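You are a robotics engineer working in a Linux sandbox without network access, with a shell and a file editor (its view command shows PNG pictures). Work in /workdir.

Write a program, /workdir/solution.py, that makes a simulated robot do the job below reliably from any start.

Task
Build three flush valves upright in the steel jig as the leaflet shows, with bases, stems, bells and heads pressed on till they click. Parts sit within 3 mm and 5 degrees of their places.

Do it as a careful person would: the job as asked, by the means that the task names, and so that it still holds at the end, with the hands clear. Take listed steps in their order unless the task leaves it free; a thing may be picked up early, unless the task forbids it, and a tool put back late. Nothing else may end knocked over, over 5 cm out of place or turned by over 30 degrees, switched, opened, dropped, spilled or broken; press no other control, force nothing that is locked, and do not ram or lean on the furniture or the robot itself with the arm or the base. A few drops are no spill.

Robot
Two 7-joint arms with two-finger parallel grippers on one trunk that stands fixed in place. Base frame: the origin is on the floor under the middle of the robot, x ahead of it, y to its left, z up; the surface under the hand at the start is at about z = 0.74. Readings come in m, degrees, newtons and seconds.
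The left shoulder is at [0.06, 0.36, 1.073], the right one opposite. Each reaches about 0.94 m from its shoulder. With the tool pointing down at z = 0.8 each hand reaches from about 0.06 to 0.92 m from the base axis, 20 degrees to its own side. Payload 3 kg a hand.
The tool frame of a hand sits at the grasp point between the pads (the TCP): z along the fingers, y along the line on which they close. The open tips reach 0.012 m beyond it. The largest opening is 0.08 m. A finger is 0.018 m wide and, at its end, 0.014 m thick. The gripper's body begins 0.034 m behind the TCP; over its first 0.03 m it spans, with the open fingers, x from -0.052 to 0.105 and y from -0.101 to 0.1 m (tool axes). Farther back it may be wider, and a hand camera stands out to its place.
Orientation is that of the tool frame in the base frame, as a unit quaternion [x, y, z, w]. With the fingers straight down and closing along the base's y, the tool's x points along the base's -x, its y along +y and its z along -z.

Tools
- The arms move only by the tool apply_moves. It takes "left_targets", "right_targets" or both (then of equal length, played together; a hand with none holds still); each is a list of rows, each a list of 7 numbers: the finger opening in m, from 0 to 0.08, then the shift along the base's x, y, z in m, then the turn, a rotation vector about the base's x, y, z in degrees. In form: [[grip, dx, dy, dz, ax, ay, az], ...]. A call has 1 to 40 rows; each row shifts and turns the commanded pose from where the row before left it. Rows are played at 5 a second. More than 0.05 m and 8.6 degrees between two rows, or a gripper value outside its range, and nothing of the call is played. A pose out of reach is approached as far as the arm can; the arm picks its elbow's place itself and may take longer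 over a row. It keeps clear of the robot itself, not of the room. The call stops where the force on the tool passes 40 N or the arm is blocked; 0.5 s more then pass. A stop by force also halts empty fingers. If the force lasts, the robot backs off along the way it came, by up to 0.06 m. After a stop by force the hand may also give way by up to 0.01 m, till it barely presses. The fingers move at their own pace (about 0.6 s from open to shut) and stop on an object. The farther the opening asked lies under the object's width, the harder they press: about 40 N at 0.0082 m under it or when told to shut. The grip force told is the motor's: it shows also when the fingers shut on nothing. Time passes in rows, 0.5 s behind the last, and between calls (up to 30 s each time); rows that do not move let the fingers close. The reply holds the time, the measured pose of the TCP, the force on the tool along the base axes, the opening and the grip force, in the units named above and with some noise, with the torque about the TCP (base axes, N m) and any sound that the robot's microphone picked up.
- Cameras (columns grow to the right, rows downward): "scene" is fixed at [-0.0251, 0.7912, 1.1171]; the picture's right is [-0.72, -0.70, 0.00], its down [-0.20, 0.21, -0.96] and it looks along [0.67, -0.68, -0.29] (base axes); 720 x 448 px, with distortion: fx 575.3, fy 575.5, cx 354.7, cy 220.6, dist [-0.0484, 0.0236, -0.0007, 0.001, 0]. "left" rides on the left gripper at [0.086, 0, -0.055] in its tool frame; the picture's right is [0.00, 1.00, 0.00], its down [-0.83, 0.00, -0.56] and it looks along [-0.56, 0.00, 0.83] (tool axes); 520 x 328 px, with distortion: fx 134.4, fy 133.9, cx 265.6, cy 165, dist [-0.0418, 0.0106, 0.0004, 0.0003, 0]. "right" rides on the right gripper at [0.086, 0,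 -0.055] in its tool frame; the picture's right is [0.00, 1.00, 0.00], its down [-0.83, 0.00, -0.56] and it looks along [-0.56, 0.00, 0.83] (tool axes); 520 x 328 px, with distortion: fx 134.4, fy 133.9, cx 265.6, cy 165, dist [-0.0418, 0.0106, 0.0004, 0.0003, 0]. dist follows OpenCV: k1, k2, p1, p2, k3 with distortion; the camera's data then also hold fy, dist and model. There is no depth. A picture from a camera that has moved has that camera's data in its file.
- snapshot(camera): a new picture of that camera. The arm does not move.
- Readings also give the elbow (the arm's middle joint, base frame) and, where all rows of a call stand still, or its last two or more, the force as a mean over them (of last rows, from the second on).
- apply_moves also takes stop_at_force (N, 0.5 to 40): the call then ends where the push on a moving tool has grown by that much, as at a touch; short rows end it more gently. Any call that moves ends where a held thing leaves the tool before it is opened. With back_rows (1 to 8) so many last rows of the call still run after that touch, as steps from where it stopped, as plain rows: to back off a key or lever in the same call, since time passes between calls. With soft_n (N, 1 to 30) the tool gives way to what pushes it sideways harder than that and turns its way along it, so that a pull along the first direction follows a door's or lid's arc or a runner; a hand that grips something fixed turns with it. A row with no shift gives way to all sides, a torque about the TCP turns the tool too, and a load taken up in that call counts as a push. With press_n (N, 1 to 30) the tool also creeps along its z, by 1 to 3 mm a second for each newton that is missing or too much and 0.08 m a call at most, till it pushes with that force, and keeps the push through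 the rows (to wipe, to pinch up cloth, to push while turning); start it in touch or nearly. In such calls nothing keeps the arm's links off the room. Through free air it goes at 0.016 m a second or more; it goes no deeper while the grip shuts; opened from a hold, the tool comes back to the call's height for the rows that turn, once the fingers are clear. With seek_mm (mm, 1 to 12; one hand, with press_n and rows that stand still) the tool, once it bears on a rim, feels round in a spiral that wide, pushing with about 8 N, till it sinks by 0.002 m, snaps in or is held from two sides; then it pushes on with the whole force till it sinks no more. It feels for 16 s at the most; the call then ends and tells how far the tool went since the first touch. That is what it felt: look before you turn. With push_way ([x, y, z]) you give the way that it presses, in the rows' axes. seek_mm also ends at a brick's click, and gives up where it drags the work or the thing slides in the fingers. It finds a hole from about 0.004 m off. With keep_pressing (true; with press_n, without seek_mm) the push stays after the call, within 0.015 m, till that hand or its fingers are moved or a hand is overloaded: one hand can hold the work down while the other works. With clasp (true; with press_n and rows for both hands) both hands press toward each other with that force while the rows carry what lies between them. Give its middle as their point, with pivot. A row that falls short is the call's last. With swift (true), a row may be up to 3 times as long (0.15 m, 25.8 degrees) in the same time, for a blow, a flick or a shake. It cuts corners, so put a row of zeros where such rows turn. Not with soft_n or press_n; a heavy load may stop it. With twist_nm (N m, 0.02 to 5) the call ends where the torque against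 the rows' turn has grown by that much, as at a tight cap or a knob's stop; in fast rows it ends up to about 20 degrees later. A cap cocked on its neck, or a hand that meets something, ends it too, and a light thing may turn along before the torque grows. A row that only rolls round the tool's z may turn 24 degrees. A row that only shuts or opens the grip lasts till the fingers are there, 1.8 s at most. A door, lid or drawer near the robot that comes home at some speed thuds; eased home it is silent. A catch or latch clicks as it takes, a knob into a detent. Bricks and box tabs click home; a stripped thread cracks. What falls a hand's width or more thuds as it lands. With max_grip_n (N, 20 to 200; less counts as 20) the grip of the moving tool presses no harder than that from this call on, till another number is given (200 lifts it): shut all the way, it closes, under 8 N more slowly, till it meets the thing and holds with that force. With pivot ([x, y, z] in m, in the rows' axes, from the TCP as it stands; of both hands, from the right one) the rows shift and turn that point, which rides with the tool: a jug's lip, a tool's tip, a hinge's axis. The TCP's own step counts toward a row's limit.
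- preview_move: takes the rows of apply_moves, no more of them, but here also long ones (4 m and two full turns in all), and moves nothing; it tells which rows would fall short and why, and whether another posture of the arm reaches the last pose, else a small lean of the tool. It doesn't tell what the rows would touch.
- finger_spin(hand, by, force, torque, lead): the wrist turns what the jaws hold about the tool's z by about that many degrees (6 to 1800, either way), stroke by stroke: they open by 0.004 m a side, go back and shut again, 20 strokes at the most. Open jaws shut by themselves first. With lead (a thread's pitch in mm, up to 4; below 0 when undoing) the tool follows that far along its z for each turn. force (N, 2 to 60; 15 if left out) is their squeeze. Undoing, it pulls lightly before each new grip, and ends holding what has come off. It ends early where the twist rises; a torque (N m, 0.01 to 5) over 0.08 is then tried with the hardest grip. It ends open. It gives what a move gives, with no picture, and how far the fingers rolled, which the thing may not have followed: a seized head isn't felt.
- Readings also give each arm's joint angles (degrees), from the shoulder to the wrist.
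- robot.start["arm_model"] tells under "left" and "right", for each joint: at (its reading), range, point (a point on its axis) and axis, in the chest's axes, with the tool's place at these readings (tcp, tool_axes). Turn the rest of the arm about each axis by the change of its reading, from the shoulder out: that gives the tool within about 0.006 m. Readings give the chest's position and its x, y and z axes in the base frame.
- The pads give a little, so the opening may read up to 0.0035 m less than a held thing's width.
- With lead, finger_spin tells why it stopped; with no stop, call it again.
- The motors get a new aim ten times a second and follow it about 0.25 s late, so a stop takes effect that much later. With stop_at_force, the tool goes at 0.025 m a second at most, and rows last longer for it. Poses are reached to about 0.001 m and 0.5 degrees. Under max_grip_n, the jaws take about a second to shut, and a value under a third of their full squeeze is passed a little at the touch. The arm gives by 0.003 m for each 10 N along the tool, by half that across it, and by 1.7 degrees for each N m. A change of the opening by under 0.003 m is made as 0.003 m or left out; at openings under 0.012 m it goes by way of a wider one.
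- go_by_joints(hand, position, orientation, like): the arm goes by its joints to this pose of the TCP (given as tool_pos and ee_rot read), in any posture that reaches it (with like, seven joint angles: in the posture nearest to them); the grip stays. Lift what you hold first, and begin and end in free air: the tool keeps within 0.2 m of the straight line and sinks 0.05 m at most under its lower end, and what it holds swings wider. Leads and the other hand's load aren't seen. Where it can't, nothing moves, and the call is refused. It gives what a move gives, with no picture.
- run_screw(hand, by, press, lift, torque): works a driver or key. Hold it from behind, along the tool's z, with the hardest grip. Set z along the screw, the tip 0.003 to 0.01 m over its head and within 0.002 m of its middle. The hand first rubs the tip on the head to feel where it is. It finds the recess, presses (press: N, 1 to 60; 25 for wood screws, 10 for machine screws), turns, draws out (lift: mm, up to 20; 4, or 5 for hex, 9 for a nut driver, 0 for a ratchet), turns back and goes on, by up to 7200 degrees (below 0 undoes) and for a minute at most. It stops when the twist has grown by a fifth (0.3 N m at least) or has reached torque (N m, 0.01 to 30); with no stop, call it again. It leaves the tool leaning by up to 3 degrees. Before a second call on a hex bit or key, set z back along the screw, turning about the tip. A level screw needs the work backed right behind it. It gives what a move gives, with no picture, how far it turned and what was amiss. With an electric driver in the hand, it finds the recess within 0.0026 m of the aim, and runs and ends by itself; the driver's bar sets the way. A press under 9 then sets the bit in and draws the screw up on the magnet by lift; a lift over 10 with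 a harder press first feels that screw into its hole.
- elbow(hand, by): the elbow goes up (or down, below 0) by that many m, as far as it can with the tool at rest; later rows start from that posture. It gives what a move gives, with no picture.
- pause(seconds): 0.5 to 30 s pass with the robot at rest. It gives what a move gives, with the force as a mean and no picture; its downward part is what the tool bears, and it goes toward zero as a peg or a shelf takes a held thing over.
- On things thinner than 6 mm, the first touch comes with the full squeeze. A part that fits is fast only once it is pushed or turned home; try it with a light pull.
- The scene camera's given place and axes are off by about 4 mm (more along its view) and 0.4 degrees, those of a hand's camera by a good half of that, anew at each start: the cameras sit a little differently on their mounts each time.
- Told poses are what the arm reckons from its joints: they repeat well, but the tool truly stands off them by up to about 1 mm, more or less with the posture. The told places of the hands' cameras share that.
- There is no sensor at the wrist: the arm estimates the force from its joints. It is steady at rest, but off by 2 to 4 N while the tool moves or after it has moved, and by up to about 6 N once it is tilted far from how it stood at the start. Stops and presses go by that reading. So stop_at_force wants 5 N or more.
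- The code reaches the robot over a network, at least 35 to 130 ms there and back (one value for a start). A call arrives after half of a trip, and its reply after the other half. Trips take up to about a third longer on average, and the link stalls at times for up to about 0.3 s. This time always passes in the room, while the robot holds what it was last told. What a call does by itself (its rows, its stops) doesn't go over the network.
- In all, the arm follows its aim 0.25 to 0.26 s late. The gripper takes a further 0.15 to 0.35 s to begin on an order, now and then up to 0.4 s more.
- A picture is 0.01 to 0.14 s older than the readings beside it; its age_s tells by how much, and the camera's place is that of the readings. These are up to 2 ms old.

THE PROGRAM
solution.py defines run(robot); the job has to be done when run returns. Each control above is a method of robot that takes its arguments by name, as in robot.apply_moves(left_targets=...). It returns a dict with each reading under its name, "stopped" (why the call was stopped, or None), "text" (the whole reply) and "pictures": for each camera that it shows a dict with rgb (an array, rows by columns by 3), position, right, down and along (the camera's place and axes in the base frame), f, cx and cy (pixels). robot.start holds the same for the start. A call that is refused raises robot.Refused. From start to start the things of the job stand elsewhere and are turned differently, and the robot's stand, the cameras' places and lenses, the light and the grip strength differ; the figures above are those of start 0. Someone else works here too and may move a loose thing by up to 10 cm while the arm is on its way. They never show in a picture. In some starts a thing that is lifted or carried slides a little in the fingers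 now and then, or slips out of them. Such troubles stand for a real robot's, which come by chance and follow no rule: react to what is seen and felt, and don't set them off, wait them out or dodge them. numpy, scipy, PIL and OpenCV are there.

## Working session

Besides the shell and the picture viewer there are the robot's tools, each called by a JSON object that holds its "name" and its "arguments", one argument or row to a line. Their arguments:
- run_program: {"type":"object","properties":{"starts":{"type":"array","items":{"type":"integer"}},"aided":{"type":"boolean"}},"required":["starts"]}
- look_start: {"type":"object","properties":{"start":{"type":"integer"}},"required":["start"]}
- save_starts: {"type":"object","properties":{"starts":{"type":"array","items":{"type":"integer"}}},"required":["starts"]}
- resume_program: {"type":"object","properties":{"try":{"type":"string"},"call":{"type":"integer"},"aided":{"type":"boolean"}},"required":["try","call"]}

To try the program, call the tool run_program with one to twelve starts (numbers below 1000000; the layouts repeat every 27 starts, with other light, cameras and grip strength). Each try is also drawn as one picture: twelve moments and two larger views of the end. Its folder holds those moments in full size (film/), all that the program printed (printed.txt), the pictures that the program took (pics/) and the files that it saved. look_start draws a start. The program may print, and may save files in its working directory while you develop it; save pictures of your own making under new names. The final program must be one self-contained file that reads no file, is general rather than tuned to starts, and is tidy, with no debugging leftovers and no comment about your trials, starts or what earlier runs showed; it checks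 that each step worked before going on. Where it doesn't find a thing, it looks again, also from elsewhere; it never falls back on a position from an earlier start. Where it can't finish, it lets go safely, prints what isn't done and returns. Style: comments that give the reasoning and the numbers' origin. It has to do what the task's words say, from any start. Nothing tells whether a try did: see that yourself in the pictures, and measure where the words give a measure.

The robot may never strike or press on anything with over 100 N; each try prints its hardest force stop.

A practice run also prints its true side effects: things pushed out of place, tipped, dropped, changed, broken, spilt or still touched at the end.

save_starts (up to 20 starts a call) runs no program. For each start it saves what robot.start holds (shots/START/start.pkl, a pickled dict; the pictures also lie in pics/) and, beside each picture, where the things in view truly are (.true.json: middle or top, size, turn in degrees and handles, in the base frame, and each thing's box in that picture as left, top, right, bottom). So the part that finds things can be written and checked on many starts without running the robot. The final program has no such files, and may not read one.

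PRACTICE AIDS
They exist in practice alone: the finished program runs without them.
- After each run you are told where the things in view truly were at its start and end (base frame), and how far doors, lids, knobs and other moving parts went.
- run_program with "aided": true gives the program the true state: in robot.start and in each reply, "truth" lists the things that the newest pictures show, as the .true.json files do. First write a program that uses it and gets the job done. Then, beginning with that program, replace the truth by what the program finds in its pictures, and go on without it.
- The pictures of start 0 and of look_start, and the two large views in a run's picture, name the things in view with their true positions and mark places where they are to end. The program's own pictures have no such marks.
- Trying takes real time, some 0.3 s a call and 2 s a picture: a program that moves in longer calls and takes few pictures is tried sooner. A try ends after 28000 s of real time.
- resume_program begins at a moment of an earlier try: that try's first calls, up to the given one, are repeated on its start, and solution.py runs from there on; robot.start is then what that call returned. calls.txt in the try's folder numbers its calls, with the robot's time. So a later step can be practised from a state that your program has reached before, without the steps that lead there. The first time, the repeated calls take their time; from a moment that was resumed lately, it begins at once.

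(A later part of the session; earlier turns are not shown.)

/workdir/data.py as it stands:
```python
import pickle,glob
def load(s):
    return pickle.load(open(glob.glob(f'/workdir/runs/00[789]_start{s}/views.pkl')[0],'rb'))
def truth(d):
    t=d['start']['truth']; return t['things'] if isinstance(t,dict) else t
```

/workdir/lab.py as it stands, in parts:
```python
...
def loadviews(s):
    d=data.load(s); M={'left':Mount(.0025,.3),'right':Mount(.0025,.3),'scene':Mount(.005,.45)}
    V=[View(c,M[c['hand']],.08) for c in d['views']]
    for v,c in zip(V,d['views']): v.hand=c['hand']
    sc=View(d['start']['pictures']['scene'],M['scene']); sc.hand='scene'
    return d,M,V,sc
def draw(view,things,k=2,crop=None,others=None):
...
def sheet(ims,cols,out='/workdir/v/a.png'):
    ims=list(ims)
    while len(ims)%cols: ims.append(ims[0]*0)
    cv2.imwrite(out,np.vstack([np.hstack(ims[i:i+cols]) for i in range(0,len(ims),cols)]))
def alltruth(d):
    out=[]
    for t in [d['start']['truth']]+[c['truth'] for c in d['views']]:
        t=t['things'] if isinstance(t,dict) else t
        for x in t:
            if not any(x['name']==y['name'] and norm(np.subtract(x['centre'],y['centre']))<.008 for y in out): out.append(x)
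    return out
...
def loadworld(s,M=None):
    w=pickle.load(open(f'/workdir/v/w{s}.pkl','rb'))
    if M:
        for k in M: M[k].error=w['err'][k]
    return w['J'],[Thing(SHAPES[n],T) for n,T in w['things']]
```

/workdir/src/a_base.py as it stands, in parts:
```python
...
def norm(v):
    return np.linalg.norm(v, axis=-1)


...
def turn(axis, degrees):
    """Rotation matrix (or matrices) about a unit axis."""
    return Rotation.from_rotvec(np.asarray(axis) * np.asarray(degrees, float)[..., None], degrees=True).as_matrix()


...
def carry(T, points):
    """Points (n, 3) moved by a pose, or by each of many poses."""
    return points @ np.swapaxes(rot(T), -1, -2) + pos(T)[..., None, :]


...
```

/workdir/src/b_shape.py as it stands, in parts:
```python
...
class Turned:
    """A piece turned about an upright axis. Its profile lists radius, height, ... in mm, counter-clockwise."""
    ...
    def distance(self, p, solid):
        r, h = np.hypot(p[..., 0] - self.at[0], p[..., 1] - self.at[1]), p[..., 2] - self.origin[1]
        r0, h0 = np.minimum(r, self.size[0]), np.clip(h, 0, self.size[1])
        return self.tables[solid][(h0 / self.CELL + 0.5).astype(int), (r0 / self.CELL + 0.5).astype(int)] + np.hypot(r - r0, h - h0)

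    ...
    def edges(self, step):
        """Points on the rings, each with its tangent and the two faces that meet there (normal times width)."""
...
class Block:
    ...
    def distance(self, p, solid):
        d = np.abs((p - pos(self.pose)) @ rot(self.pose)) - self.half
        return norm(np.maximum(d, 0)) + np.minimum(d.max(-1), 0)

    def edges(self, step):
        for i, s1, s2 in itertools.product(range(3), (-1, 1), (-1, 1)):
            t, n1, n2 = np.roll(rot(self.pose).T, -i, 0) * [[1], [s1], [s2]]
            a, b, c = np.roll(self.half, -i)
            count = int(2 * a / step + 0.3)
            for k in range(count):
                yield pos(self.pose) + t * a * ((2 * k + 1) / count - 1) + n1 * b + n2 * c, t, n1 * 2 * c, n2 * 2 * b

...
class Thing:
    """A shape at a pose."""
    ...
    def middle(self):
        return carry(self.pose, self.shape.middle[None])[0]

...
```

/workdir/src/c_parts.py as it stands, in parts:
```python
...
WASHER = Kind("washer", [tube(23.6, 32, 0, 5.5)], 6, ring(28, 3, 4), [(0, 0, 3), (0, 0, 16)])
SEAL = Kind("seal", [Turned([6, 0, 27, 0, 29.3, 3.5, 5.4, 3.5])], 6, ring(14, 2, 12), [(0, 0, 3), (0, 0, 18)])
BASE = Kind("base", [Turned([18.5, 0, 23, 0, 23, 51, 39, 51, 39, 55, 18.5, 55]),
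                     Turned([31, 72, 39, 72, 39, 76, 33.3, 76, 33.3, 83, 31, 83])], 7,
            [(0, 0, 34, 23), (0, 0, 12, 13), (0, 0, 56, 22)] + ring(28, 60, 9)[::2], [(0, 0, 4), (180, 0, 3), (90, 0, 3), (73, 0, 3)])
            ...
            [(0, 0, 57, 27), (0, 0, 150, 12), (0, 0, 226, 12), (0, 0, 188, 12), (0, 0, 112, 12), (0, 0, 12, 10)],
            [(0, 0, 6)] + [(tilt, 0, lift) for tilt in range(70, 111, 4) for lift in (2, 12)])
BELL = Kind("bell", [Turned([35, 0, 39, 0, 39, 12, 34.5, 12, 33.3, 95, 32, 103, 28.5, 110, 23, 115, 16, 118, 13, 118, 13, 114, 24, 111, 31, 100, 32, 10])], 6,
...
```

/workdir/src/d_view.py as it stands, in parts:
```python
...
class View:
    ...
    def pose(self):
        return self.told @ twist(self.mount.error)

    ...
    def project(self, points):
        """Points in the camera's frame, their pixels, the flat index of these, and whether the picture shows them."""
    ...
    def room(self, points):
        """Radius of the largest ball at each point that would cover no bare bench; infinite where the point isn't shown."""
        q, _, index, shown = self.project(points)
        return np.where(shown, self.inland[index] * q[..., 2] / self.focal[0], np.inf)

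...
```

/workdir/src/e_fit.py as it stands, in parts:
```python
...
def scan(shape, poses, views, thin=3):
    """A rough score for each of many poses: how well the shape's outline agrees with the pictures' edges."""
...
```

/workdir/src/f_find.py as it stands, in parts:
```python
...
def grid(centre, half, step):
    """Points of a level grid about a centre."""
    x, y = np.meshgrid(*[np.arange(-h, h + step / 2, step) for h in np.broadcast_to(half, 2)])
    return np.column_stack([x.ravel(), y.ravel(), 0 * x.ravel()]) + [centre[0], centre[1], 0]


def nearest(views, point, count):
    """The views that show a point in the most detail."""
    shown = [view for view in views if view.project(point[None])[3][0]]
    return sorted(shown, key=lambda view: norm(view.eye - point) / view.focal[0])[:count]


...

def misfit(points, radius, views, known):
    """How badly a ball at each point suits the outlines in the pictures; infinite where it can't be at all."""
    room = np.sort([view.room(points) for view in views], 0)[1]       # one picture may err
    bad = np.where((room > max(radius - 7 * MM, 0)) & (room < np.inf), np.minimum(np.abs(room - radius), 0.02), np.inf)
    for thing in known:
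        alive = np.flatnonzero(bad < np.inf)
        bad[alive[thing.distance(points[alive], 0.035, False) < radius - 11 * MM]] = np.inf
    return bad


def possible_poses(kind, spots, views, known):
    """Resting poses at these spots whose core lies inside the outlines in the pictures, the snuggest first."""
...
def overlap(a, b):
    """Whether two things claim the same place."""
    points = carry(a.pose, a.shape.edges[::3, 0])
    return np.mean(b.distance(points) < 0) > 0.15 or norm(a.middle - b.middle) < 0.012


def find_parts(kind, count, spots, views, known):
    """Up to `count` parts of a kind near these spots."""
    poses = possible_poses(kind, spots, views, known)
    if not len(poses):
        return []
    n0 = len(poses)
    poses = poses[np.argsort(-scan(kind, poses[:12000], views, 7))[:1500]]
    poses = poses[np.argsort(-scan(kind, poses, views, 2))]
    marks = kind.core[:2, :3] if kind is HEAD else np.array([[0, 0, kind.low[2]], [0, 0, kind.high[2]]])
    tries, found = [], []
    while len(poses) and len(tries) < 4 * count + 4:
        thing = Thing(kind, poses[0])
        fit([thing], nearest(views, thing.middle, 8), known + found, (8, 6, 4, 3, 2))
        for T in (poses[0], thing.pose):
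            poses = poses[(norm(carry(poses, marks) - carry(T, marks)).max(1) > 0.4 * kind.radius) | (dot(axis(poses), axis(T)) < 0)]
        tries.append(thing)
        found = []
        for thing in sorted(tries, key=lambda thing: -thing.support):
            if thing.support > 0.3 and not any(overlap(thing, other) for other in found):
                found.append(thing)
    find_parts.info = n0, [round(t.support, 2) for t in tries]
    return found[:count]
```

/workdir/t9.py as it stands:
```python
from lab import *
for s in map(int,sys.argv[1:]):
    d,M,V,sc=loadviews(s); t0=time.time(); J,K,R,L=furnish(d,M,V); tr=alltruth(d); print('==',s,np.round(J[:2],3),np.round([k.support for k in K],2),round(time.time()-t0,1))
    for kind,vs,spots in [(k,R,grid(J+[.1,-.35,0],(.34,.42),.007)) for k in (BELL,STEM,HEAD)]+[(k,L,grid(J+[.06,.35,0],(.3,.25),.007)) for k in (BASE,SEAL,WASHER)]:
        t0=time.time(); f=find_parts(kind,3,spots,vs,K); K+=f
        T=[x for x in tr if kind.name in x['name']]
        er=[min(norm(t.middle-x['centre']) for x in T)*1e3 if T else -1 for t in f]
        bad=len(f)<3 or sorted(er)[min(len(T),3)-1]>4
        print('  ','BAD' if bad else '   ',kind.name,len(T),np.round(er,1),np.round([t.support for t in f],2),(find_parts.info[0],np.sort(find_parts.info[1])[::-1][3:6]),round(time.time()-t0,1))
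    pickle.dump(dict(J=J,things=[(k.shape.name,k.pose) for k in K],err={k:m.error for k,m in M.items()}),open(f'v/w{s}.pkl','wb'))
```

View /workdir/v/a.png

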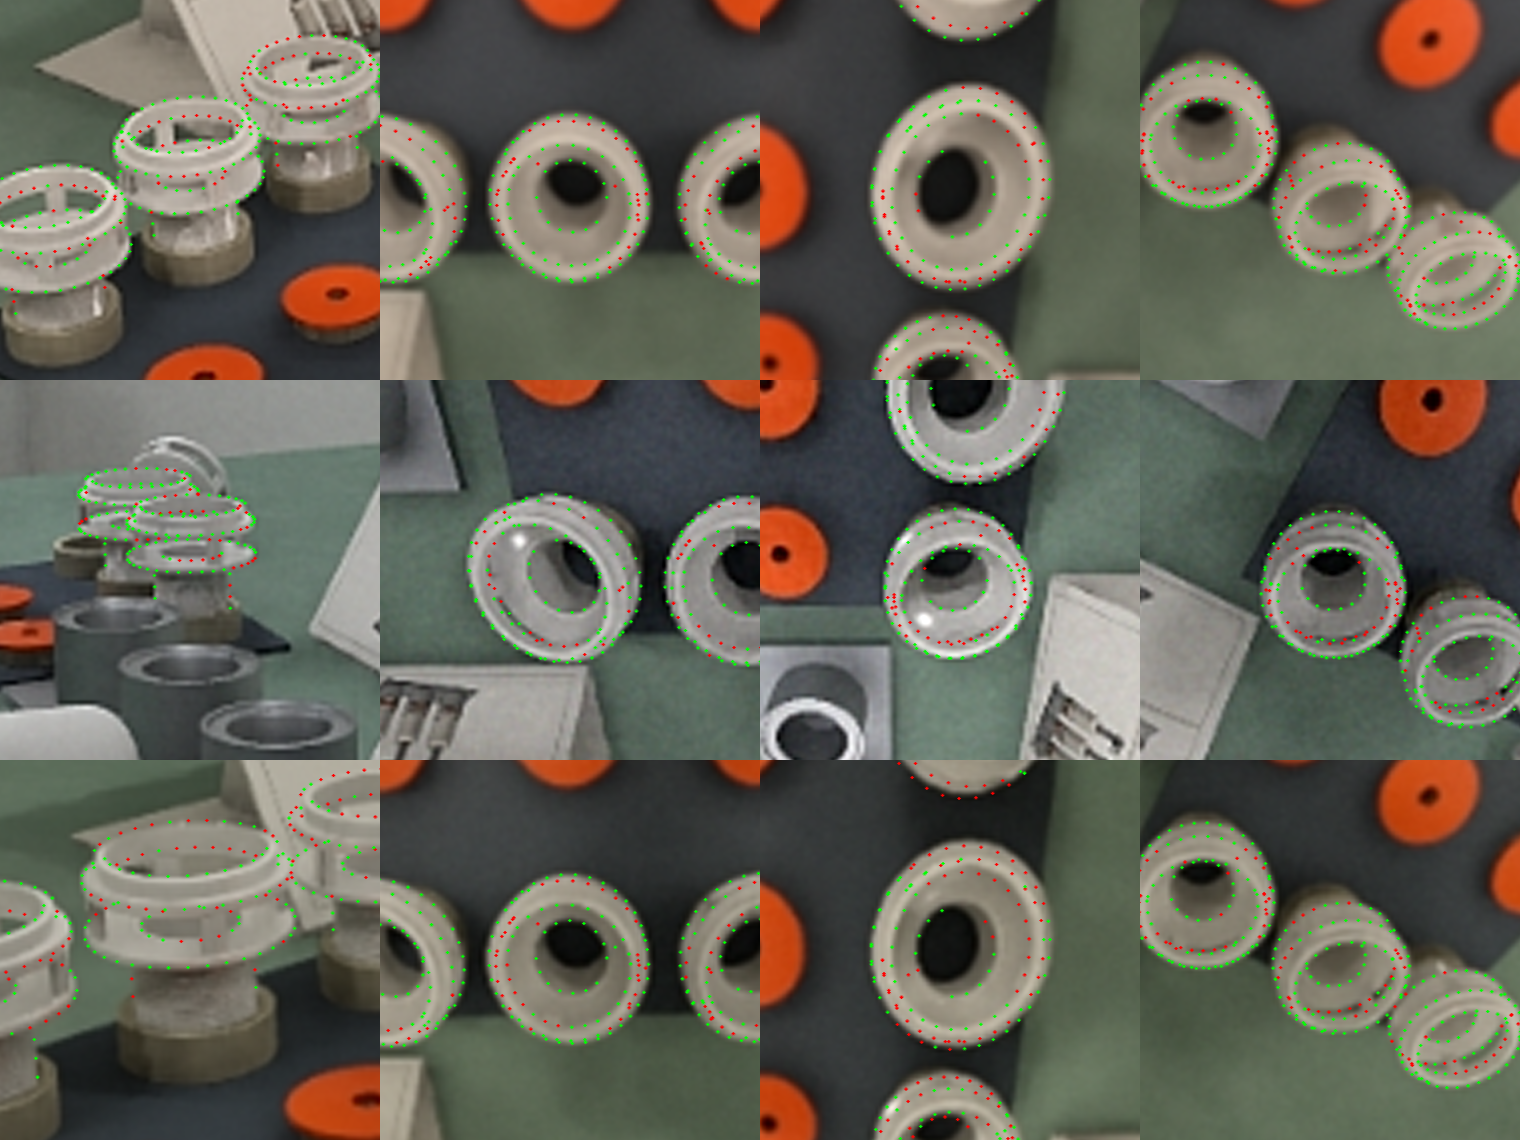

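```bash
cd /workdir && python - <<'E'
s=open('src/f_find.py').read()
a=s.index("def find_parts(")
s=s[:a]+'''def apart(kind, poses, T):
    """How far each pose is from T, measured at the part's ends."""
    marks = np.array([[0, 0, kind.low[2]], [0, 0, kind.high[2]], [0 if kind.round else kind.high[0], 0, 0]])
    return norm(carry(poses, marks) - carry(T, marks)).max(-1)


def distinct(kind, poses, count, gap):
    """The first poses of a list that are not near an earlier one."""
    kept = []
    while len(poses) and len(kept) < count:
        kept.append(poses[0])
        poses = poses[apart(kind, poses, poses[0]) > gap]
    return np.array(kept)


def polish(kind, poses, views, spreads=(4, 3, 2, 1.5)):
    """Jolt each pose about and keep what scores best. The poses come back best first."""
    rng, scale = np.random.default_rng(0), np.array([1, 1, 0.5, *np.array([0.5, 0.5, 1]) / kind.radius]) * MM
    for spread in spreads:
        jolts = rng.normal(size=(20, 6)) * scale * spread
        jolts[0] = 0
        middles = carry(poses, kind.middle[None])
        turns = Rotation.from_rotvec(jolts[:, 3:]).as_matrix() @ rot(poses)[:, None]
        tries = pose(middles + jolts[:, :3] - turns @ kind.middle, turns)
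        scores = scan(kind, tries.reshape(-1, 4, 4), views).reshape(len(poses), -1)
        poses = tries[np.arange(len(poses)), scores.argmax(1)]
    return poses[np.argsort(-scores.max(1))]


def best_fits(kind, poses, count, views, known):
    """Up to `count` well-supported parts, found from rough poses."""
    if not len(poses):
        return []
    poses = distinct(kind, poses[np.argsort(-scan(kind, poses, views, 5))], 30 * count + 20, 0.009)
    tries = [Thing(kind, T) for T in distinct(kind, polish(kind, poses, views), 5 * count + 3, 0.008)]
    for thing in tries:
        fit([thing], nearest(views, thing.middle, 8), known, (5, 4, 3, 2))
    found = []
    for thing in sorted(tries, key=lambda thing: -thing.support):
        if thing.support > 0.3 and not any(overlap(thing, other) for other in found):
            found.append(thing)
    best_fits.info = [round(t.support, 2) for t in found[count:]]
    return found[:count]


def find_parts(kind, count, spots, views, known):
    return best_fits(kind, possible_poses(kind, spots, views, known)[:15000], count, views, known)
'''
open('src/f_find.py','w').write(s)
s=open('src/c_parts.py').read()
s=s.replace("Turned([18.5, 0, 23, 0, 23, 51, 39, 51, 39, 55, 18.5, 55])","Turned([18.7, 0, 23.2, 0, 23.2, 51.3, 39.4, 51.3, 39.4, 54, 18.7, 54])").replace("Turned([31, 72, 39, 72, 39, 76, 33.3, 76, 33.3, 83, 31, 83])","Turned([30.7, 72.5, 39.3, 72.5, 39.3, 75.3, 34, 75.3, 34, 83.5, 30.7, 83.5])")
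open('src/c_parts.py','w').write(s)
s=open('t9.py').read()
s=s.replace("(find_parts.info[0],np.sort(find_parts.info[1])[::-1][3:6])","np.array(best_fits.info[:2])")
s=s.replace("print('  ','BAD' if bad else '   ',kind.name,len(T),np.round(er,1),","print('BAD '+str(np.round(er,1)) if bad else '',kind.name,").replace(",round(time.time()-t0,1))\n    pickle",",end='')\n    print()\n    pickle").replace("round(time.time()-t0,1))\n    for","end='')\n    for").replace("np.round(J[:2],3),np.round([k.support for k in K],2),","")
open('t9.py','w').write(s)
E
export OMP_NUM_THREADS=1 OPENBLAS_NUM_THREADS=1; time (python t9.py $(seq 0 13) > v/o1 & python t9.py $(seq 14 26) > v/o2; wait); cat v/o1 v/o2
```

```text
== 0 bell [0.72 0.63 0.62] [] stem [0.63 0.62 0.58] [] head [0.71 0.69 0.69] [0.4  0.32] base [0.68 0.67 0.66] [0.37 0.33] seal [0.82 0.81 0.79] [0.49 0.39]BAD [  2.9   1.8 208.7] washer [0.76 0.76 0.64] [0.62 0.55]
== 1BAD [ 2.4 97.7  4.2] bell [0.78 0.76 0.72] [] stem [0.7  0.66 0.63] [0.3] head [0.8  0.78 0.77] [0.48 0.43] base [0.69 0.68 0.67] [0.44 0.44] seal [0.85 0.84 0.81] [0.53 0.51] washer [0.84 0.82 0.81] [0.62 0.6 ]
== 2 bell [0.74 0.72 0.69] [] stem [0.68 0.64 0.51] [] head [0.76 0.73 0.73] [0.46 0.38] base [0.59 0.56 0.56] [0.37] seal [0.75 0.73 0.71] [0.55 0.44]BAD [  2.5   2.6 102.6] washer [0.72 0.71 0.59] [0.54 0.52]
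== 3 bell [0.77 0.74 0.71] []BAD [  0.8   1.  233.6] stem [0.7  0.69 0.3 ] [] head [0.82 0.76 0.75] [0.42 0.42] base [0.7  0.68 0.68] [0.37 0.36] seal [0.87 0.85 0.84] [0.51 0.5 ]BAD [  1.3   1.2 209.6] washer [0.84 0.81 0.64] [0.61 0.52]
== 4 bell [0.73 0.69 0.68] [] stem [0.68 0.62 0.6 ] [] head [0.75 0.7  0.69] [0.46 0.45] base [0.74 0.72 0.71] [0.5  0.42] seal [0.91 0.91 0.9 ] [0.54 0.44]BAD [209.  219.1 208.4] washer [0.55 0.52 0.48] [0.47 0.45]
== 5 bell [0.67 0.58 0.57] [0.31] stem [0.66 0.58 0.51] [] head [0.68 0.67 0.65] [] base [0.67 0.66 0.64] [0.36] seal [0.84 0.82 0.8 ] [0.55 0.51] washer [0.84 0.83 0.81] [0.54 0.52]
== 6 bell [0.74 0.66 0.66] [] stem [0.67 0.59 0.52] [] head [0.73 0.72 0.72] [0.38 0.31] base [0.73 0.73 0.73] [0.4] seal [0.91 0.89 0.87] [0.59 0.48] washer [0.86 0.86 0.83] [0.58 0.56]
== 7 bell [0.75 0.72 0.69] [0.32] stem [0.67 0.64 0.62] [0.51] head [0.77 0.75 0.75] [0.37 0.31] base [0.73 0.71 0.71] [0.36 0.36] seal [0.89 0.88 0.86] [0.58 0.44]BAD [  2.6   3.1 100.4] washer [0.82 0.81 0.56] [0.54 0.47]
== 8 bell [0.71 0.69 0.67] [] stem [0.64 0.58 0.54] [] head [0.74 0.73 0.7 ] [0.42 0.38] base [0.73 0.73 0.72] [0.48 0.42] seal [0.91 0.9  0.89] [0.57 0.56] washer [0.82 0.81 0.77] [0.6  0.56]
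== 9 bell [0.76 0.76 0.74] [] stem [0.66 0.66 0.64] [0.3] head [0.84 0.79 0.77] [] base [0.75 0.73 0.71] [0.52 0.45] seal [0.92 0.91 0.89] [0.56 0.42]BAD [  1.2   1.1 101.5] washer [0.87 0.84 0.61] [0.59 0.49]
== 10 bell [0.84 0.8  0.74] [0.34] stem [0.75 0.71 0.71] [] head [0.82 0.78 0.78] [0.36 0.35] base [0.74 0.73 0.71] [0.4] seal [0.9  0.89 0.88] [0.53 0.45] washer [0.81 0.8  0.79] [0.6  0.59]
== 11 bell [0.77 0.7  0.67] [] stem [0.67 0.61 0.6 ] [0.49] head [0.74 0.73 0.72] [0.4  0.31] base [0.76 0.75 0.72] [0.39] seal [0.91 0.88 0.86] [0.58 0.51] washer [0.83 0.82 0.77] [0.62 0.55]
== 12 bell [0.72 0.7  0.69] [0.34] stem [0.63 0.61 0.6 ] [] head [0.77 0.68 0.64] [0.44] base [0.7  0.68 0.68] [0.49 0.45] seal [0.86 0.85 0.82] [0.49 0.46]BAD [  3.2   3.6 207.9] washer [0.78 0.77 0.58] [0.56 0.44]
== 13 bell [0.84 0.77 0.75] [0.33] stem [0.72 0.72 0.67] [0.32 0.31] head [0.8  0.78 0.76] [0.43 0.34] base [0.49 0.48 0.44] [] seal [0.71 0.7  0.65] [0.54 0.54]BAD [101.4   3.3  99.3] washer [0.61 0.59 0.56] [0.46 0.43]
== 14 bell [0.76 0.72 0.68] [] stem [0.72 0.61 0.56] [0.32] head [0.74 0.7  0.69] [0.56 0.51] base [0.63 0.62 0.6 ] [0.52 0.35] seal [0.75 0.73 0.71] [0.4  0.37]BAD [101.6 209.5 102.4] washer [0.62 0.62 0.58] [0.48 0.46]
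== 15BAD [189.4   4.4   3.4] bell [0.67 0.62 0.59] [0.31]BAD [  0.9   2.5 105. ] stem [0.6  0.54 0.4 ] []BAD [  1.3 383.5 157. ] head [0.73 0.44 0.41] [0.4  0.38] base [0.67 0.67 0.65] [0.41] seal [0.83 0.81 0.8 ] [0.47 0.35]BAD [  2.4   3.2 100.7] washer [0.76 0.76 0.62] [0.55 0.47]
== 16 bell [0.75 0.75 0.68] [] stem [0.72 0.68 0.66] [0.31] head [0.79 0.79 0.47] [0.42 0.38] base [0.75 0.74 0.73] [0.5  0.47] seal [0.89 0.89 0.88] [0.46 0.42]BAD [  1.3   1.6 102. ] washer [0.81 0.76 0.55] [0.55 0.52]
== 17BAD [  5.2 128.6   5.2] bell [0.67 0.66 0.64] [0.37] stem [0.66 0.63 0.58] [0.31] head [0.73 0.72 0.68] [0.4  0.33] base [0.69 0.69 0.68] [0.43] seal [0.86 0.84 0.81] [0.58 0.53]BAD [  2.8   3.2 207.1] washer [0.76 0.76 0.61] [0.54 0.53]
== 18 bell [0.67 0.66 0.63] [] stem [0.68 0.64 0.56] [] head [0.73 0.72 0.71] [0.34] base [0.68 0.66 0.66] [0.38] seal [0.86 0.86 0.83] [0.47 0.45]BAD [209.6 103.6 103.3] washer [0.59 0.51 0.5 ] [0.5  0.47]
== 19 bell [0.75 0.71 0.7 ] [0.3] stem [0.74 0.69 0.69] [] head [0.75 0.74 0.73] [0.59 0.4 ] base [0.61 0.6  0.58] [0.3] seal [0.8  0.77 0.76] [0.65 0.46]BAD [100.7 207.5 206.6] washer [0.64 0.6  0.57] [0.57 0.46]
== 20 bell [0.8  0.76 0.71] [] stem [0.77 0.69 0.65] [] head [0.81 0.81 0.78] [0.43] base [0.65 0.65 0.65] [0.35 0.34] seal [0.84 0.84 0.79] [0.56 0.39]BAD [  1.6 207.8  99.2] washer [0.81 0.65 0.5 ] [0.48 0.47]
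== 21 bell [0.72 0.69 0.67] [] stem [0.62 0.59 0.53] [] head [0.73 0.73 0.73] [0.41] base [0.75 0.73 0.71] [0.45] seal [0.92 0.91 0.89] [0.58 0.55]BAD [  1.1   1.2 209.2] washer [0.83 0.81 0.68] [0.53 0.52]
== 22 bell [0.74 0.7  0.69] []BAD [1.9] stem [0.66] [] head [0.79 0.73 0.7 ] [] base [0.71 0.71 0.69] [0.42] seal [0.83 0.83 0.81] [0.39 0.36]BAD [  2.  208.4 102.7] washer [0.75 0.6  0.5 ] [0.5  0.45]
== 23 bell [0.77 0.71 0.7 ] []BAD [  0.8   1.3 177.9] stem [0.73 0.63 0.31] [] head [0.81 0.76 0.73] [0.55 0.48] base [0.71 0.71 0.7 ] [0.47 0.44] seal [0.9  0.9  0.88] [0.53 0.53]BAD [  0.8   0.9 209.1] washer [0.84 0.81 0.62] [0.6  0.54]
== 24 bell [0.68 0.64 0.64] [] stem [0.72 0.66 0.65] [] head [0.7  0.69 0.69] [0.3] base [0.6  0.6  0.59] [0.35 0.33] seal [0.75 0.73 0.72] [0.46 0.44]BAD [ 5.4 98.5 99. ] washer [0.66 0.57 0.55] [0.5  0.48]
== 25 bell [0.74 0.68 0.67] []BAD [2.3 1. ] stem [0.64 0.51] [] head [0.69 0.69 0.68] [0.35 0.33] base [0.68 0.65 0.65] [0.43 0.4 ] seal [0.84 0.83 0.77] [0.54 0.49]BAD [100.8 100.6 100.8] washer [0.59 0.54 0.48] [0.47 0.42]
== 26 bell [0.83 0.74 0.73] []BAD [  0.3   1.6 240.8] stem [0.69 0.67 0.33] [] head [0.84 0.81 0.79] [0.5  0.45]BAD [  1.9   2.  146.5] base [0.74 0.7  0.38] [0.37 0.31] seal [0.92 0.92 0.91] [0.68 0.53]BAD [  1.3 209.5 208.7] washer [0.83 0.62 0.62] [0.59 0.59]
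real	4m27.939s
user	8m29.884s
sys	0m1.490s
```

```bash
cd /workdir && cat > t7.py <<'E'
from lab import *
for s,name in ((3,'stem'),(15,'stem'),(22,'stem'),(23,'stem'),(25,'stem'),(26,'stem'),(15,'head'),(16,'head'),(26,'base')):
    d,M,V,sc=loadviews(s); J,K=loadworld(s,M); f=[k for k in K if k.shape.name==name]
    print(s,name,np.round(J[:2],3),[(x['centre'],x['yaw'],x['tilt']) for x in alltruth(d) if name in x['name'] and min(norm(t.middle-x['centre']) for t in f)>.005],[np.round(t.middle,3) for t in f] if name=='head' else '')
ims=[]
for s,i in ((15,1),(16,1),(15,6),(22,10),(23,9),(25,10)):
    d,M,V,sc=loadviews(s); J,K=loadworld(s,M); ims.append(draw(V[i],K[5:14],1.5)[:400])
sheet(ims,2)
E
python t7.py
```

```text
3 stem [ 0.59 -0.09] [([0.788, -0.367, 0.764], 3.0, 95)] 
15 stem [0.739 0.061] [([0.934, -0.203, 0.764], 68.0, 94)] 
22 stem [0.64  0.059] [([0.731, -0.163, 0.866], -90.0, 0), ([0.724, -0.465, 0.818], 46.0, 56)] 
23 stem [ 0.74 -0.04] [([0.98, -0.279, 0.848], 92.0, 27)] 
25 stem [0.64 0.01] [([0.729, -0.506, 0.851], -17.0, 28)] 
26 stem [0.69 0.01] [([0.934, -0.323, 0.763], -14.0, 96)] 
15 head [0.739 0.061] [([0.583, -0.02, 0.754], -170.0, 0)] [array([ 0.608, -0.266,  0.761]), array([0.915, 0.171, 0.75 ]), array([0.698, 0.087, 0.756])]
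16 head [ 0.54 -0.04] [] [array([ 0.356, -0.236,  0.76 ]), array([ 0.38 , -0.358,  0.76 ]), array([ 0.634, -0.502,  0.757])]
26 base [0.69 0.01] [([0.864, 0.497, 0.774], -70.0, 72)] 
```

View /workdir/v/a.png

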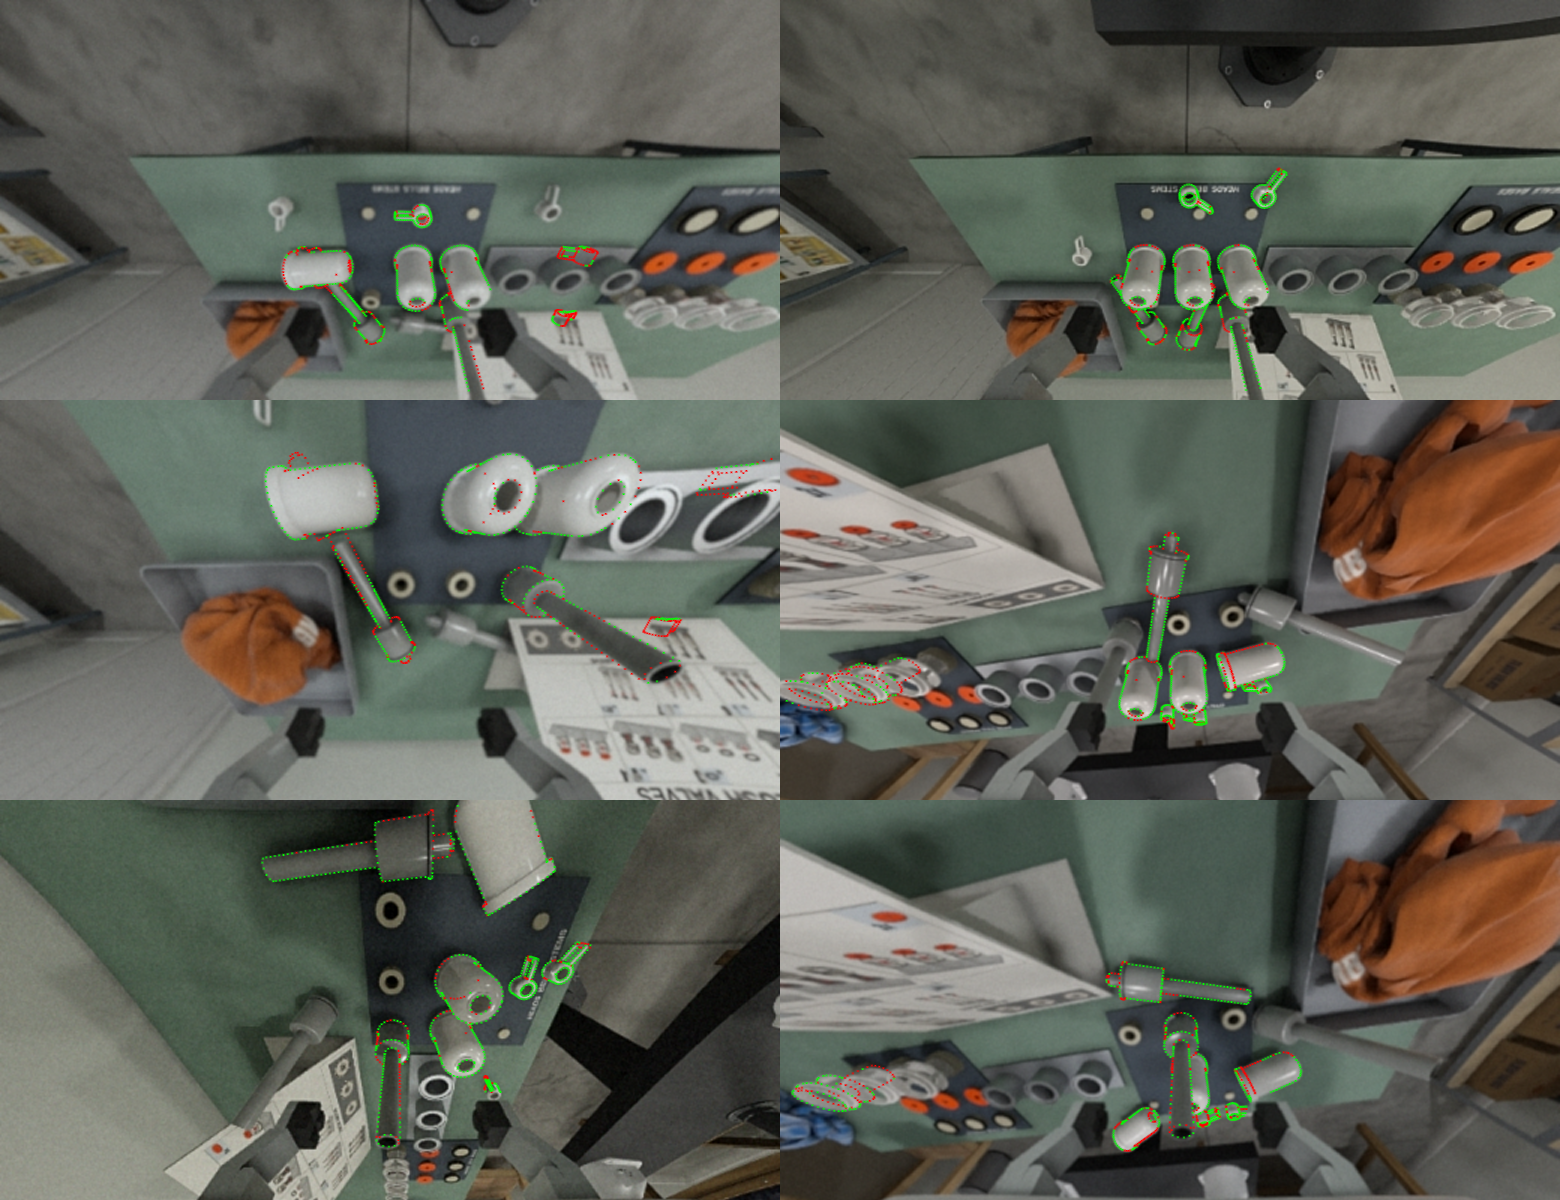

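```bash
cd /workdir && cat > t7.py <<'E'
from lab import *
for s,kind,c,yaw,tilt in ((3,STEM,[0.788, -0.367, 0.764], 3.0, 95),(15,STEM,[0.934, -0.203, 0.764], 68.0, 94),(22,STEM,[0.731, -0.163, 0.866], -90.0, 0),(26,STEM,[0.934, -0.323, 0.763], -14.0, 96),(15,HEAD,[0.583, -0.02, 0.754], -170.0, 0),(26,BASE,[0.864, 0.497, 0.774], -70.0, 72)):
    d,M,V,sc=loadviews(s); J,K=loadworld(s,M); vs=V[21:27] if kind is BASE else V[:16]
    Rs=turn(Z,np.arange(0,360,3))@turn(Y,tilt); P=pose(c-Rs@kind.middle,Rs); t=Thing(kind,P[scan(kind,P,vs).argmax()]); fit([t],nearest(vs,t.middle,8),K[:5])
    pts=carry(t.pose,kind.core[:,:3]); print(s,kind.name,round(t.support,2),np.round(np.sort([v.room(pts) for v in vs],0)[:3].T*1e3).tolist(),np.round(np.min([k.distance(pts,.035,False) for k in K[:8]],0)*1e3))
    sp=grid(J+[.1,-.35,0],(.34,.42),.007); co=misfit(sp+pts[0,2]*Z,kind.core[0,3],vs,K[:8]); print('   rank',(co<misfit(pts[:1],kind.core[0,3],vs,K[:8])).sum(),np.isfinite(co).sum())
E
python t7.py
```

```text
3 stem 0.63 [[24.0, 25.0, 25.0], [12.0, 13.0, 13.0], [44.0, 45.0, 46.0], [16.0, 18.0, 19.0], [12.0, 12.0, 12.0], [12.0, 12.0, 12.0]] [51. 38. 13. 16. 62. 42.]
   rank 132 2362
15 stem 0.46 [[26.0, 26.0, 26.0], [11.0, 12.0, 12.0], [47.0, 48.0, 51.0], [18.0, 20.0, 24.0], [11.0, 12.0, 12.0], [5.0, 7.0, 8.0]] [37. 31. 12. 15. 57. 32.]
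   rank 47 2456
22 stem 0.6 [[25.0, 26.0, 27.0], [11.0, 12.0, 13.0], [12.0, 13.0, 13.0], [13.0, 13.0, 13.0], [12.0, 12.0, 14.0], [22.0, 22.0, 23.0]] [32. 77. 84. 84. 72.  6.]
   rank 50 2242
26 stem 0.54 [[21.0, 22.0, 22.0], [11.0, 13.0, 15.0], [11.0, 12.0, 12.0], [9.0, 11.0, 12.0], [11.0, 11.0, 12.0], [6.0, 9.0, 10.0]] [123.  93.  21.  56. 111.  85.]
   rank 302 2496
15 head 0.66 [[17.0, 17.0, 18.0], [0.0, 0.0, 3.0], [3.0, 3.0, 3.0], [3.0, 5.0, 5.0]] [86. 96. 98. 98.]
   rank 339 3323
26 base 0.62 [[25.0, 26.0, 29.0], [16.0, 23.0, 23.0], [31.0, 33.0, 35.0], [23.0, 25.0, 30.0], [13.0, 16.0, 17.0], [12.0, 17.0, 20.0]] [39. 22. 52. 62. 60. 64.]
   rank 278 3596
```

```bash
cd /workdir && python - <<'E'
s=open('src/f_find.py').read()
a=s.index("def misfit("); b=s.index("def apart(")
s=s[:a]+'''def room(points, views):
    """Radius of the largest ball at each point that covers no bare bench; one picture may err."""
    return np.sort([view.room(points) for view in views], 0)[1]


def misfit(points, radius, views, known):
    """How badly a ball at each point suits the outlines in the pictures; infinite where it can't be at all."""
    free = room(points, views)
    bad = np.where((free >= radius - 9 * MM) & (free < np.inf), np.minimum(np.abs(free - radius), 0.008), np.inf)
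    for thing in known:
        alive = np.flatnonzero(bad < np.inf)
        bad[alive[thing.distance(points[alive], 0.035, False) < radius - 11 * MM]] = np.inf
    return bad


def possible_poses(kind, spots, views, known):
    """Resting poses at these spots whose core lies inside the outlines in the pictures, the snuggest first."""
    found, costs = [], []
    for rest in kind.rests:
        core = carry(rest, kind.core[:, :3])
        at = spots[misfit(spots + core[0], kind.core[0, 3], views, known) < np.inf]
        reach = 0 if kind.round and abs(rest[2, 2]) > 0.999 else norm(core[:, :2]).max()
        if reach:
            # A part's thickest place has the most room around; the rim of some large blind area has not.
            around = np.max([room(at + core[0] + 0.012 * way, views) for way in (X, -X, Y, -Y)], 0)
            at = at[np.argsort(around - room(at + core[0], views))[:200]]
        turns = turn(Z, np.linspace(0, 360, int(2 * np.pi * reach / 0.009) + 1, endpoint=False))
        i, k = np.divmod(np.arange(len(at) * len(turns)), len(turns))
        cost = misfit(at + core[0], kind.core[0, 3], views, ())[i]
        for ball, radius in zip(core[1:], kind.core[1:, 3]):
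            cost += misfit(at[i] + (turns @ ball)[k], radius, views, known)
            i, k, cost = (a[cost < np.inf] for a in (i, k, cost))
        found.append(pose(at[i], turns[k]) @ rest)
        costs.append(cost)
    return np.concatenate(found)[np.argsort(np.concatenate(costs))]


def overlap(a, b):
    """Whether two things claim the same place."""
    inside = b.distance(carry(a.pose, a.shape.edges[::3, 0]), solid=b.shape is a.shape) < -MM
    return inside.mean() > 0.15 or norm(a.middle - b.middle) < 0.012


def colour_suits(thing, views):
    """Seals are orange and washers dark; their round outlines alone are too much like other rings."""
    points = carry(thing.pose, thing.shape.core[:, :3])
    sights = [(view, view.project(points)) for view in views]
    hue = np.concatenate([view.hue.ravel()[index[shown]] - np.median(view.mount.bench) for view, (_, _, index, shown) in sights])
    light = np.concatenate([view.rgb.reshape(-1, 3)[index[shown], 1] / np.percentile(view.rgb[::8, ::8, 1], 70) for view, (_, _, index, shown) in sights])
    if thing.shape is SEAL:
        return np.mean(hue > 0.5) > 0.4
    return thing.shape is not WASHER or np.mean((light < 0.6) & (hue < 0.5)) > 0.4


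'''+s[b:]
s=s.replace("if thing.support > 0.3 and not any(overlap(thing, other) for other in found):","if thing.support > 0.3 and colour_suits(thing, views) and not any(overlap(thing, other) for other in [*found, *known]):")
s=s.replace("30 * count + 20, 0.009)","30 * count + 30, 0.006 + 0.06 * kind.radius)").replace("5 * count + 3, 0.008)","5 * count + 4, 0.003 + 0.13 * kind.radius)")
open('src/f_find.py','w').write(s)
s=open('src/c_parts.py').read()
s=s.replace("[(0, 0, 6)] + [(tilt, 0, lift) for tilt in range(70, 111, 4) for lift in (2, 12)])","[(tilt, 0, 4) for tilt in range(0, 90, 4)] + [(tilt, 0, lift) for tilt in range(88, 113, 4) for lift in (1, 10)])")
open('src/c_parts.py','w').write(s)
s=open('t9.py').read()
s=s.replace("[min(len(T),3)-1]>4","[min(len(T),3)-1]>6 or f[-1].support<.5")
open('t9.py','w').write(s)
E
export OMP_NUM_THREADS=1 OPENBLAS_NUM_THREADS=1; time (python t9.py 3 15 16 22 4 > v/o1 & python t9.py 23 25 26 13 19 > v/o2; wait); cat v/o1 v/o2
```

```text
== 3 bell [0.77 0.74 0.7 ] [] stem [0.7  0.69 0.63] [0.32 0.32] head [0.82 0.76 0.75] [] base [0.69 0.68 0.68] [0.39]BAD [0.7 1. ] seal [0.85 0.84] []BAD [1.4] washer [0.83] []
== 15 bell [0.67 0.61 0.59] [0.31]BAD [2.3 2.6] stem [0.58 0.54] [] head [0.74 0.67 0.66] [] base [0.67 0.66 0.66] [0.33] seal [0.83 0.81 0.8 ] []BAD [] washer [] []
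== 16 bell [0.75 0.74 0.67] [0.31] stem [0.72 0.67 0.66] [] head [0.8  0.79 0.79] [0.58] base [0.75 0.74 0.73] [0.5  0.41] seal [0.89 0.89 0.88] [] washer [0.81 0.8  0.76] []
== 22 bell [0.74 0.71 0.68] [0.31] stem [0.66 0.62 0.6 ] [0.56 0.34] head [0.79 0.73 0.7 ] [0.55 0.34] base [0.72 0.71 0.69] [0.38 0.32] seal [0.83 0.83 0.81] []BAD [1.2 1.3] washer [0.78 0.77] []
== 4 bell [0.73 0.69 0.68] [] stem [0.68 0.63 0.6 ] [] head [0.74 0.7  0.69] [0.53] base [0.74 0.72 0.71] [0.4  0.34]BAD [0.7 1.4] seal [0.91 0.9 ] [] washer [0.83 0.81 0.79] []
== 23 bell [0.76 0.71 0.7 ] [0.42] stem [0.73 0.63 0.51] [0.3] head [0.82 0.76 0.73] [] base [0.71 0.7  0.7 ] [0.47 0.41]BAD [0.6 0.9] seal [0.9  0.88] [] washer [0.84 0.83 0.8 ] []
== 25 bell [0.72 0.67 0.67] [0.42] stem [0.64 0.57 0.5 ] [0.31] head [0.69 0.69 0.68] [] base [0.68 0.66 0.64] [0.43 0.36] seal [0.84 0.83 0.77] []BAD [] washer [] []
== 26 bell [0.82 0.74 0.73] [0.37]BAD [0.3 1.6] stem [0.69 0.67] [] head [0.84 0.8  0.79] [0.46] base [0.74 0.7  0.62] [0.37 0.31]BAD [1.4 1.3] seal [0.92 0.91] [] washer [0.84 0.83 0.83] []
== 13 bell [0.85 0.77 0.76] [] stem [0.72 0.71 0.71] [0.34 0.31] head [0.8  0.78 0.76] [0.41]BAD [2.4 1.8 2. ] base [0.49 0.48 0.44] [0.35] seal [0.71 0.7  0.65] []BAD [] washer [] []
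== 19 bell [0.75 0.7  0.7 ] [0.4  0.34] stem [0.74 0.69 0.69] [] head [0.75 0.75 0.74] [0.61 0.36] base [0.6  0.6  0.58] []BAD [1.8 2.4] seal [0.77 0.76] []BAD [] washer [] []
real	1m45.116s
user	3m27.224s
sys	0m1.686s
```

```bash
cd /workdir && cat > t7.py <<'E'
from lab import *
for s in (15,13,3):
    d,M,V,sc=loadviews(s); J,K=loadworld(s,M); vs=V[21:27]
    for kind in (WASHER,SEAL):
      P=possible_poses(kind,grid(J+[.06,.35,0],(.3,.25),.007),vs,K[:5])
      for x in [x for x in alltruth(d) if kind.name in x['name']]:
        t=Thing(kind,pose(x['centre']-kind.middle)); fit([t],vs,K[:5],(3,2)); pts=carry(t.pose,kind.core[:,:3])
        print(s,kind.name,round(t.support,2),colour_suits(t,vs),overlap(t,K[1]),len(P),np.round(apart(kind,P,t.pose).min()*1e3),np.round([np.median(v.rgb.reshape(-1,3)[v.project(pts)[2],1])/np.percentile(v.rgb[::8,::8,1],70) for v in vs],2))
for s,kind,c,yaw,tilt in ((15,STEM,[0.934, -0.203, 0.764], 68.0, 94),(26,STEM,[0.934, -0.323, 0.763], -14.0, 96)):
    d,M,V,sc=loadviews(s); J,K=loadworld(s,M); vs=V[:16]
    Rs=turn(Z,np.arange(0,360,3))@turn(Y,tilt); P=pose(c-Rs@kind.middle,Rs); t=Thing(kind,P[scan(kind,P,vs).argmax()]); fit([t],nearest(vs,t.middle,8),K[:5])
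    P=possible_poses(kind,grid(J+[.1,-.35,0],(.34,.42),.007),vs,K[:8]); a=apart(kind,P,t.pose); print(len(P),np.flatnonzero(a<.012)[:5])
    P=P[:15000]; sc_=scan(kind,P,vs,5); o=np.argsort(-sc_); print(np.flatnonzero(a[o]<.012)[:5],sc_[o][[0,100,1000]],scan(kind,t.pose[None],vs,5))
    D=distinct(kind,P[o],120,.006+.06*kind.radius); print(np.flatnonzero(apart(kind,D,t.pose)<.02)); D=polish(kind,D,vs); print(np.flatnonzero(apart(kind,distinct(kind,D,99,.003+.13*kind.radius),t.pose)<.02), [overlap(t,k) for k in K[:11]])
E
python t7.py
```

```text
15 washer 0.74 True True 12473 4.0 [0.27 0.31 0.29 0.32 0.29 0.47]
15 washer 0.73 True True 12473 5.0 [0.25 0.25 0.23 0.32 0.29 0.42]
15 washer 0.79 True True 12473 5.0 [0.29 0.33 0.25 0.26 0.31 0.36]
15 seal 0.8 True False 1176 3.0 [0.57 0.65 0.64 0.73 0.68 0.6 ]
15 seal 0.83 True False 1176 4.0 [0.55 0.52 0.6  0.69 0.66 0.74]
15 seal 0.81 True False 1176 3.0 [0.61 0.6  0.5  0.59 0.64 0.76]
13 washer 0.59 True True 12519 4.0 [0.25 0.22 0.22 0.29 0.29 0.55]
13 washer 0.58 True True 12519 4.0 [0.22 0.3  0.19 0.29 0.27 0.46]
13 washer 0.61 True True 12519 4.0 [0.25 0.24 0.25 0.21 0.26 0.45]
13 seal 0.7 True False 1424 3.0 [0.5  0.58 0.57 0.7  0.63 0.18]
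13 seal 0.71 True False 1424 3.0 [0.51 0.58 0.51 0.67 0.62 0.74]
13 seal 0.65 True False 1424 4.0 [0.56 0.55 0.45 0.49 0.58 0.76]
3 washer 0.81 True False 12517 3.0 [0.23 0.3  0.23 0.2  0.25 0.27]
3 washer 0.84 True False 12517 4.0 [0.27 0.37 0.26 0.21 0.27 0.22]
3 washer 0.83 True True 12517 4.0 [0.25 0.33 0.22 0.22 0.24 0.18]
3 seal 0.84 True False 1202 3.0 [0.52 0.57 0.64 0.59 0.56 0.18]
3 seal 0.87 True True 1202 3.0 [0.54 0.7  0.5  0.55 0.56 0.5 ]
3 seal 0.84 True False 1202 4.0 [0.63 0.7  0.63 0.45 0.52 0.53]
291386 [ 56  60  62  63 156]
[182 186 202 213 238] [0.2187 0.0922 0.0445] [0.0911]
[61 70]
[28] [np.False_, np.False_, np.False_, np.False_, np.False_, np.False_, np.False_, np.False_, np.False_, np.False_, np.False_]
288255 [ 8 10 23 28 39]
[ 61  76  91 205 260] [0.147  0.0832 0.0501] [0.0983]
[12 16 93]
[22] [np.False_, np.False_, np.False_, np.False_, np.False_, np.False_, np.False_, np.False_, np.False_, np.False_, np.False_]
```

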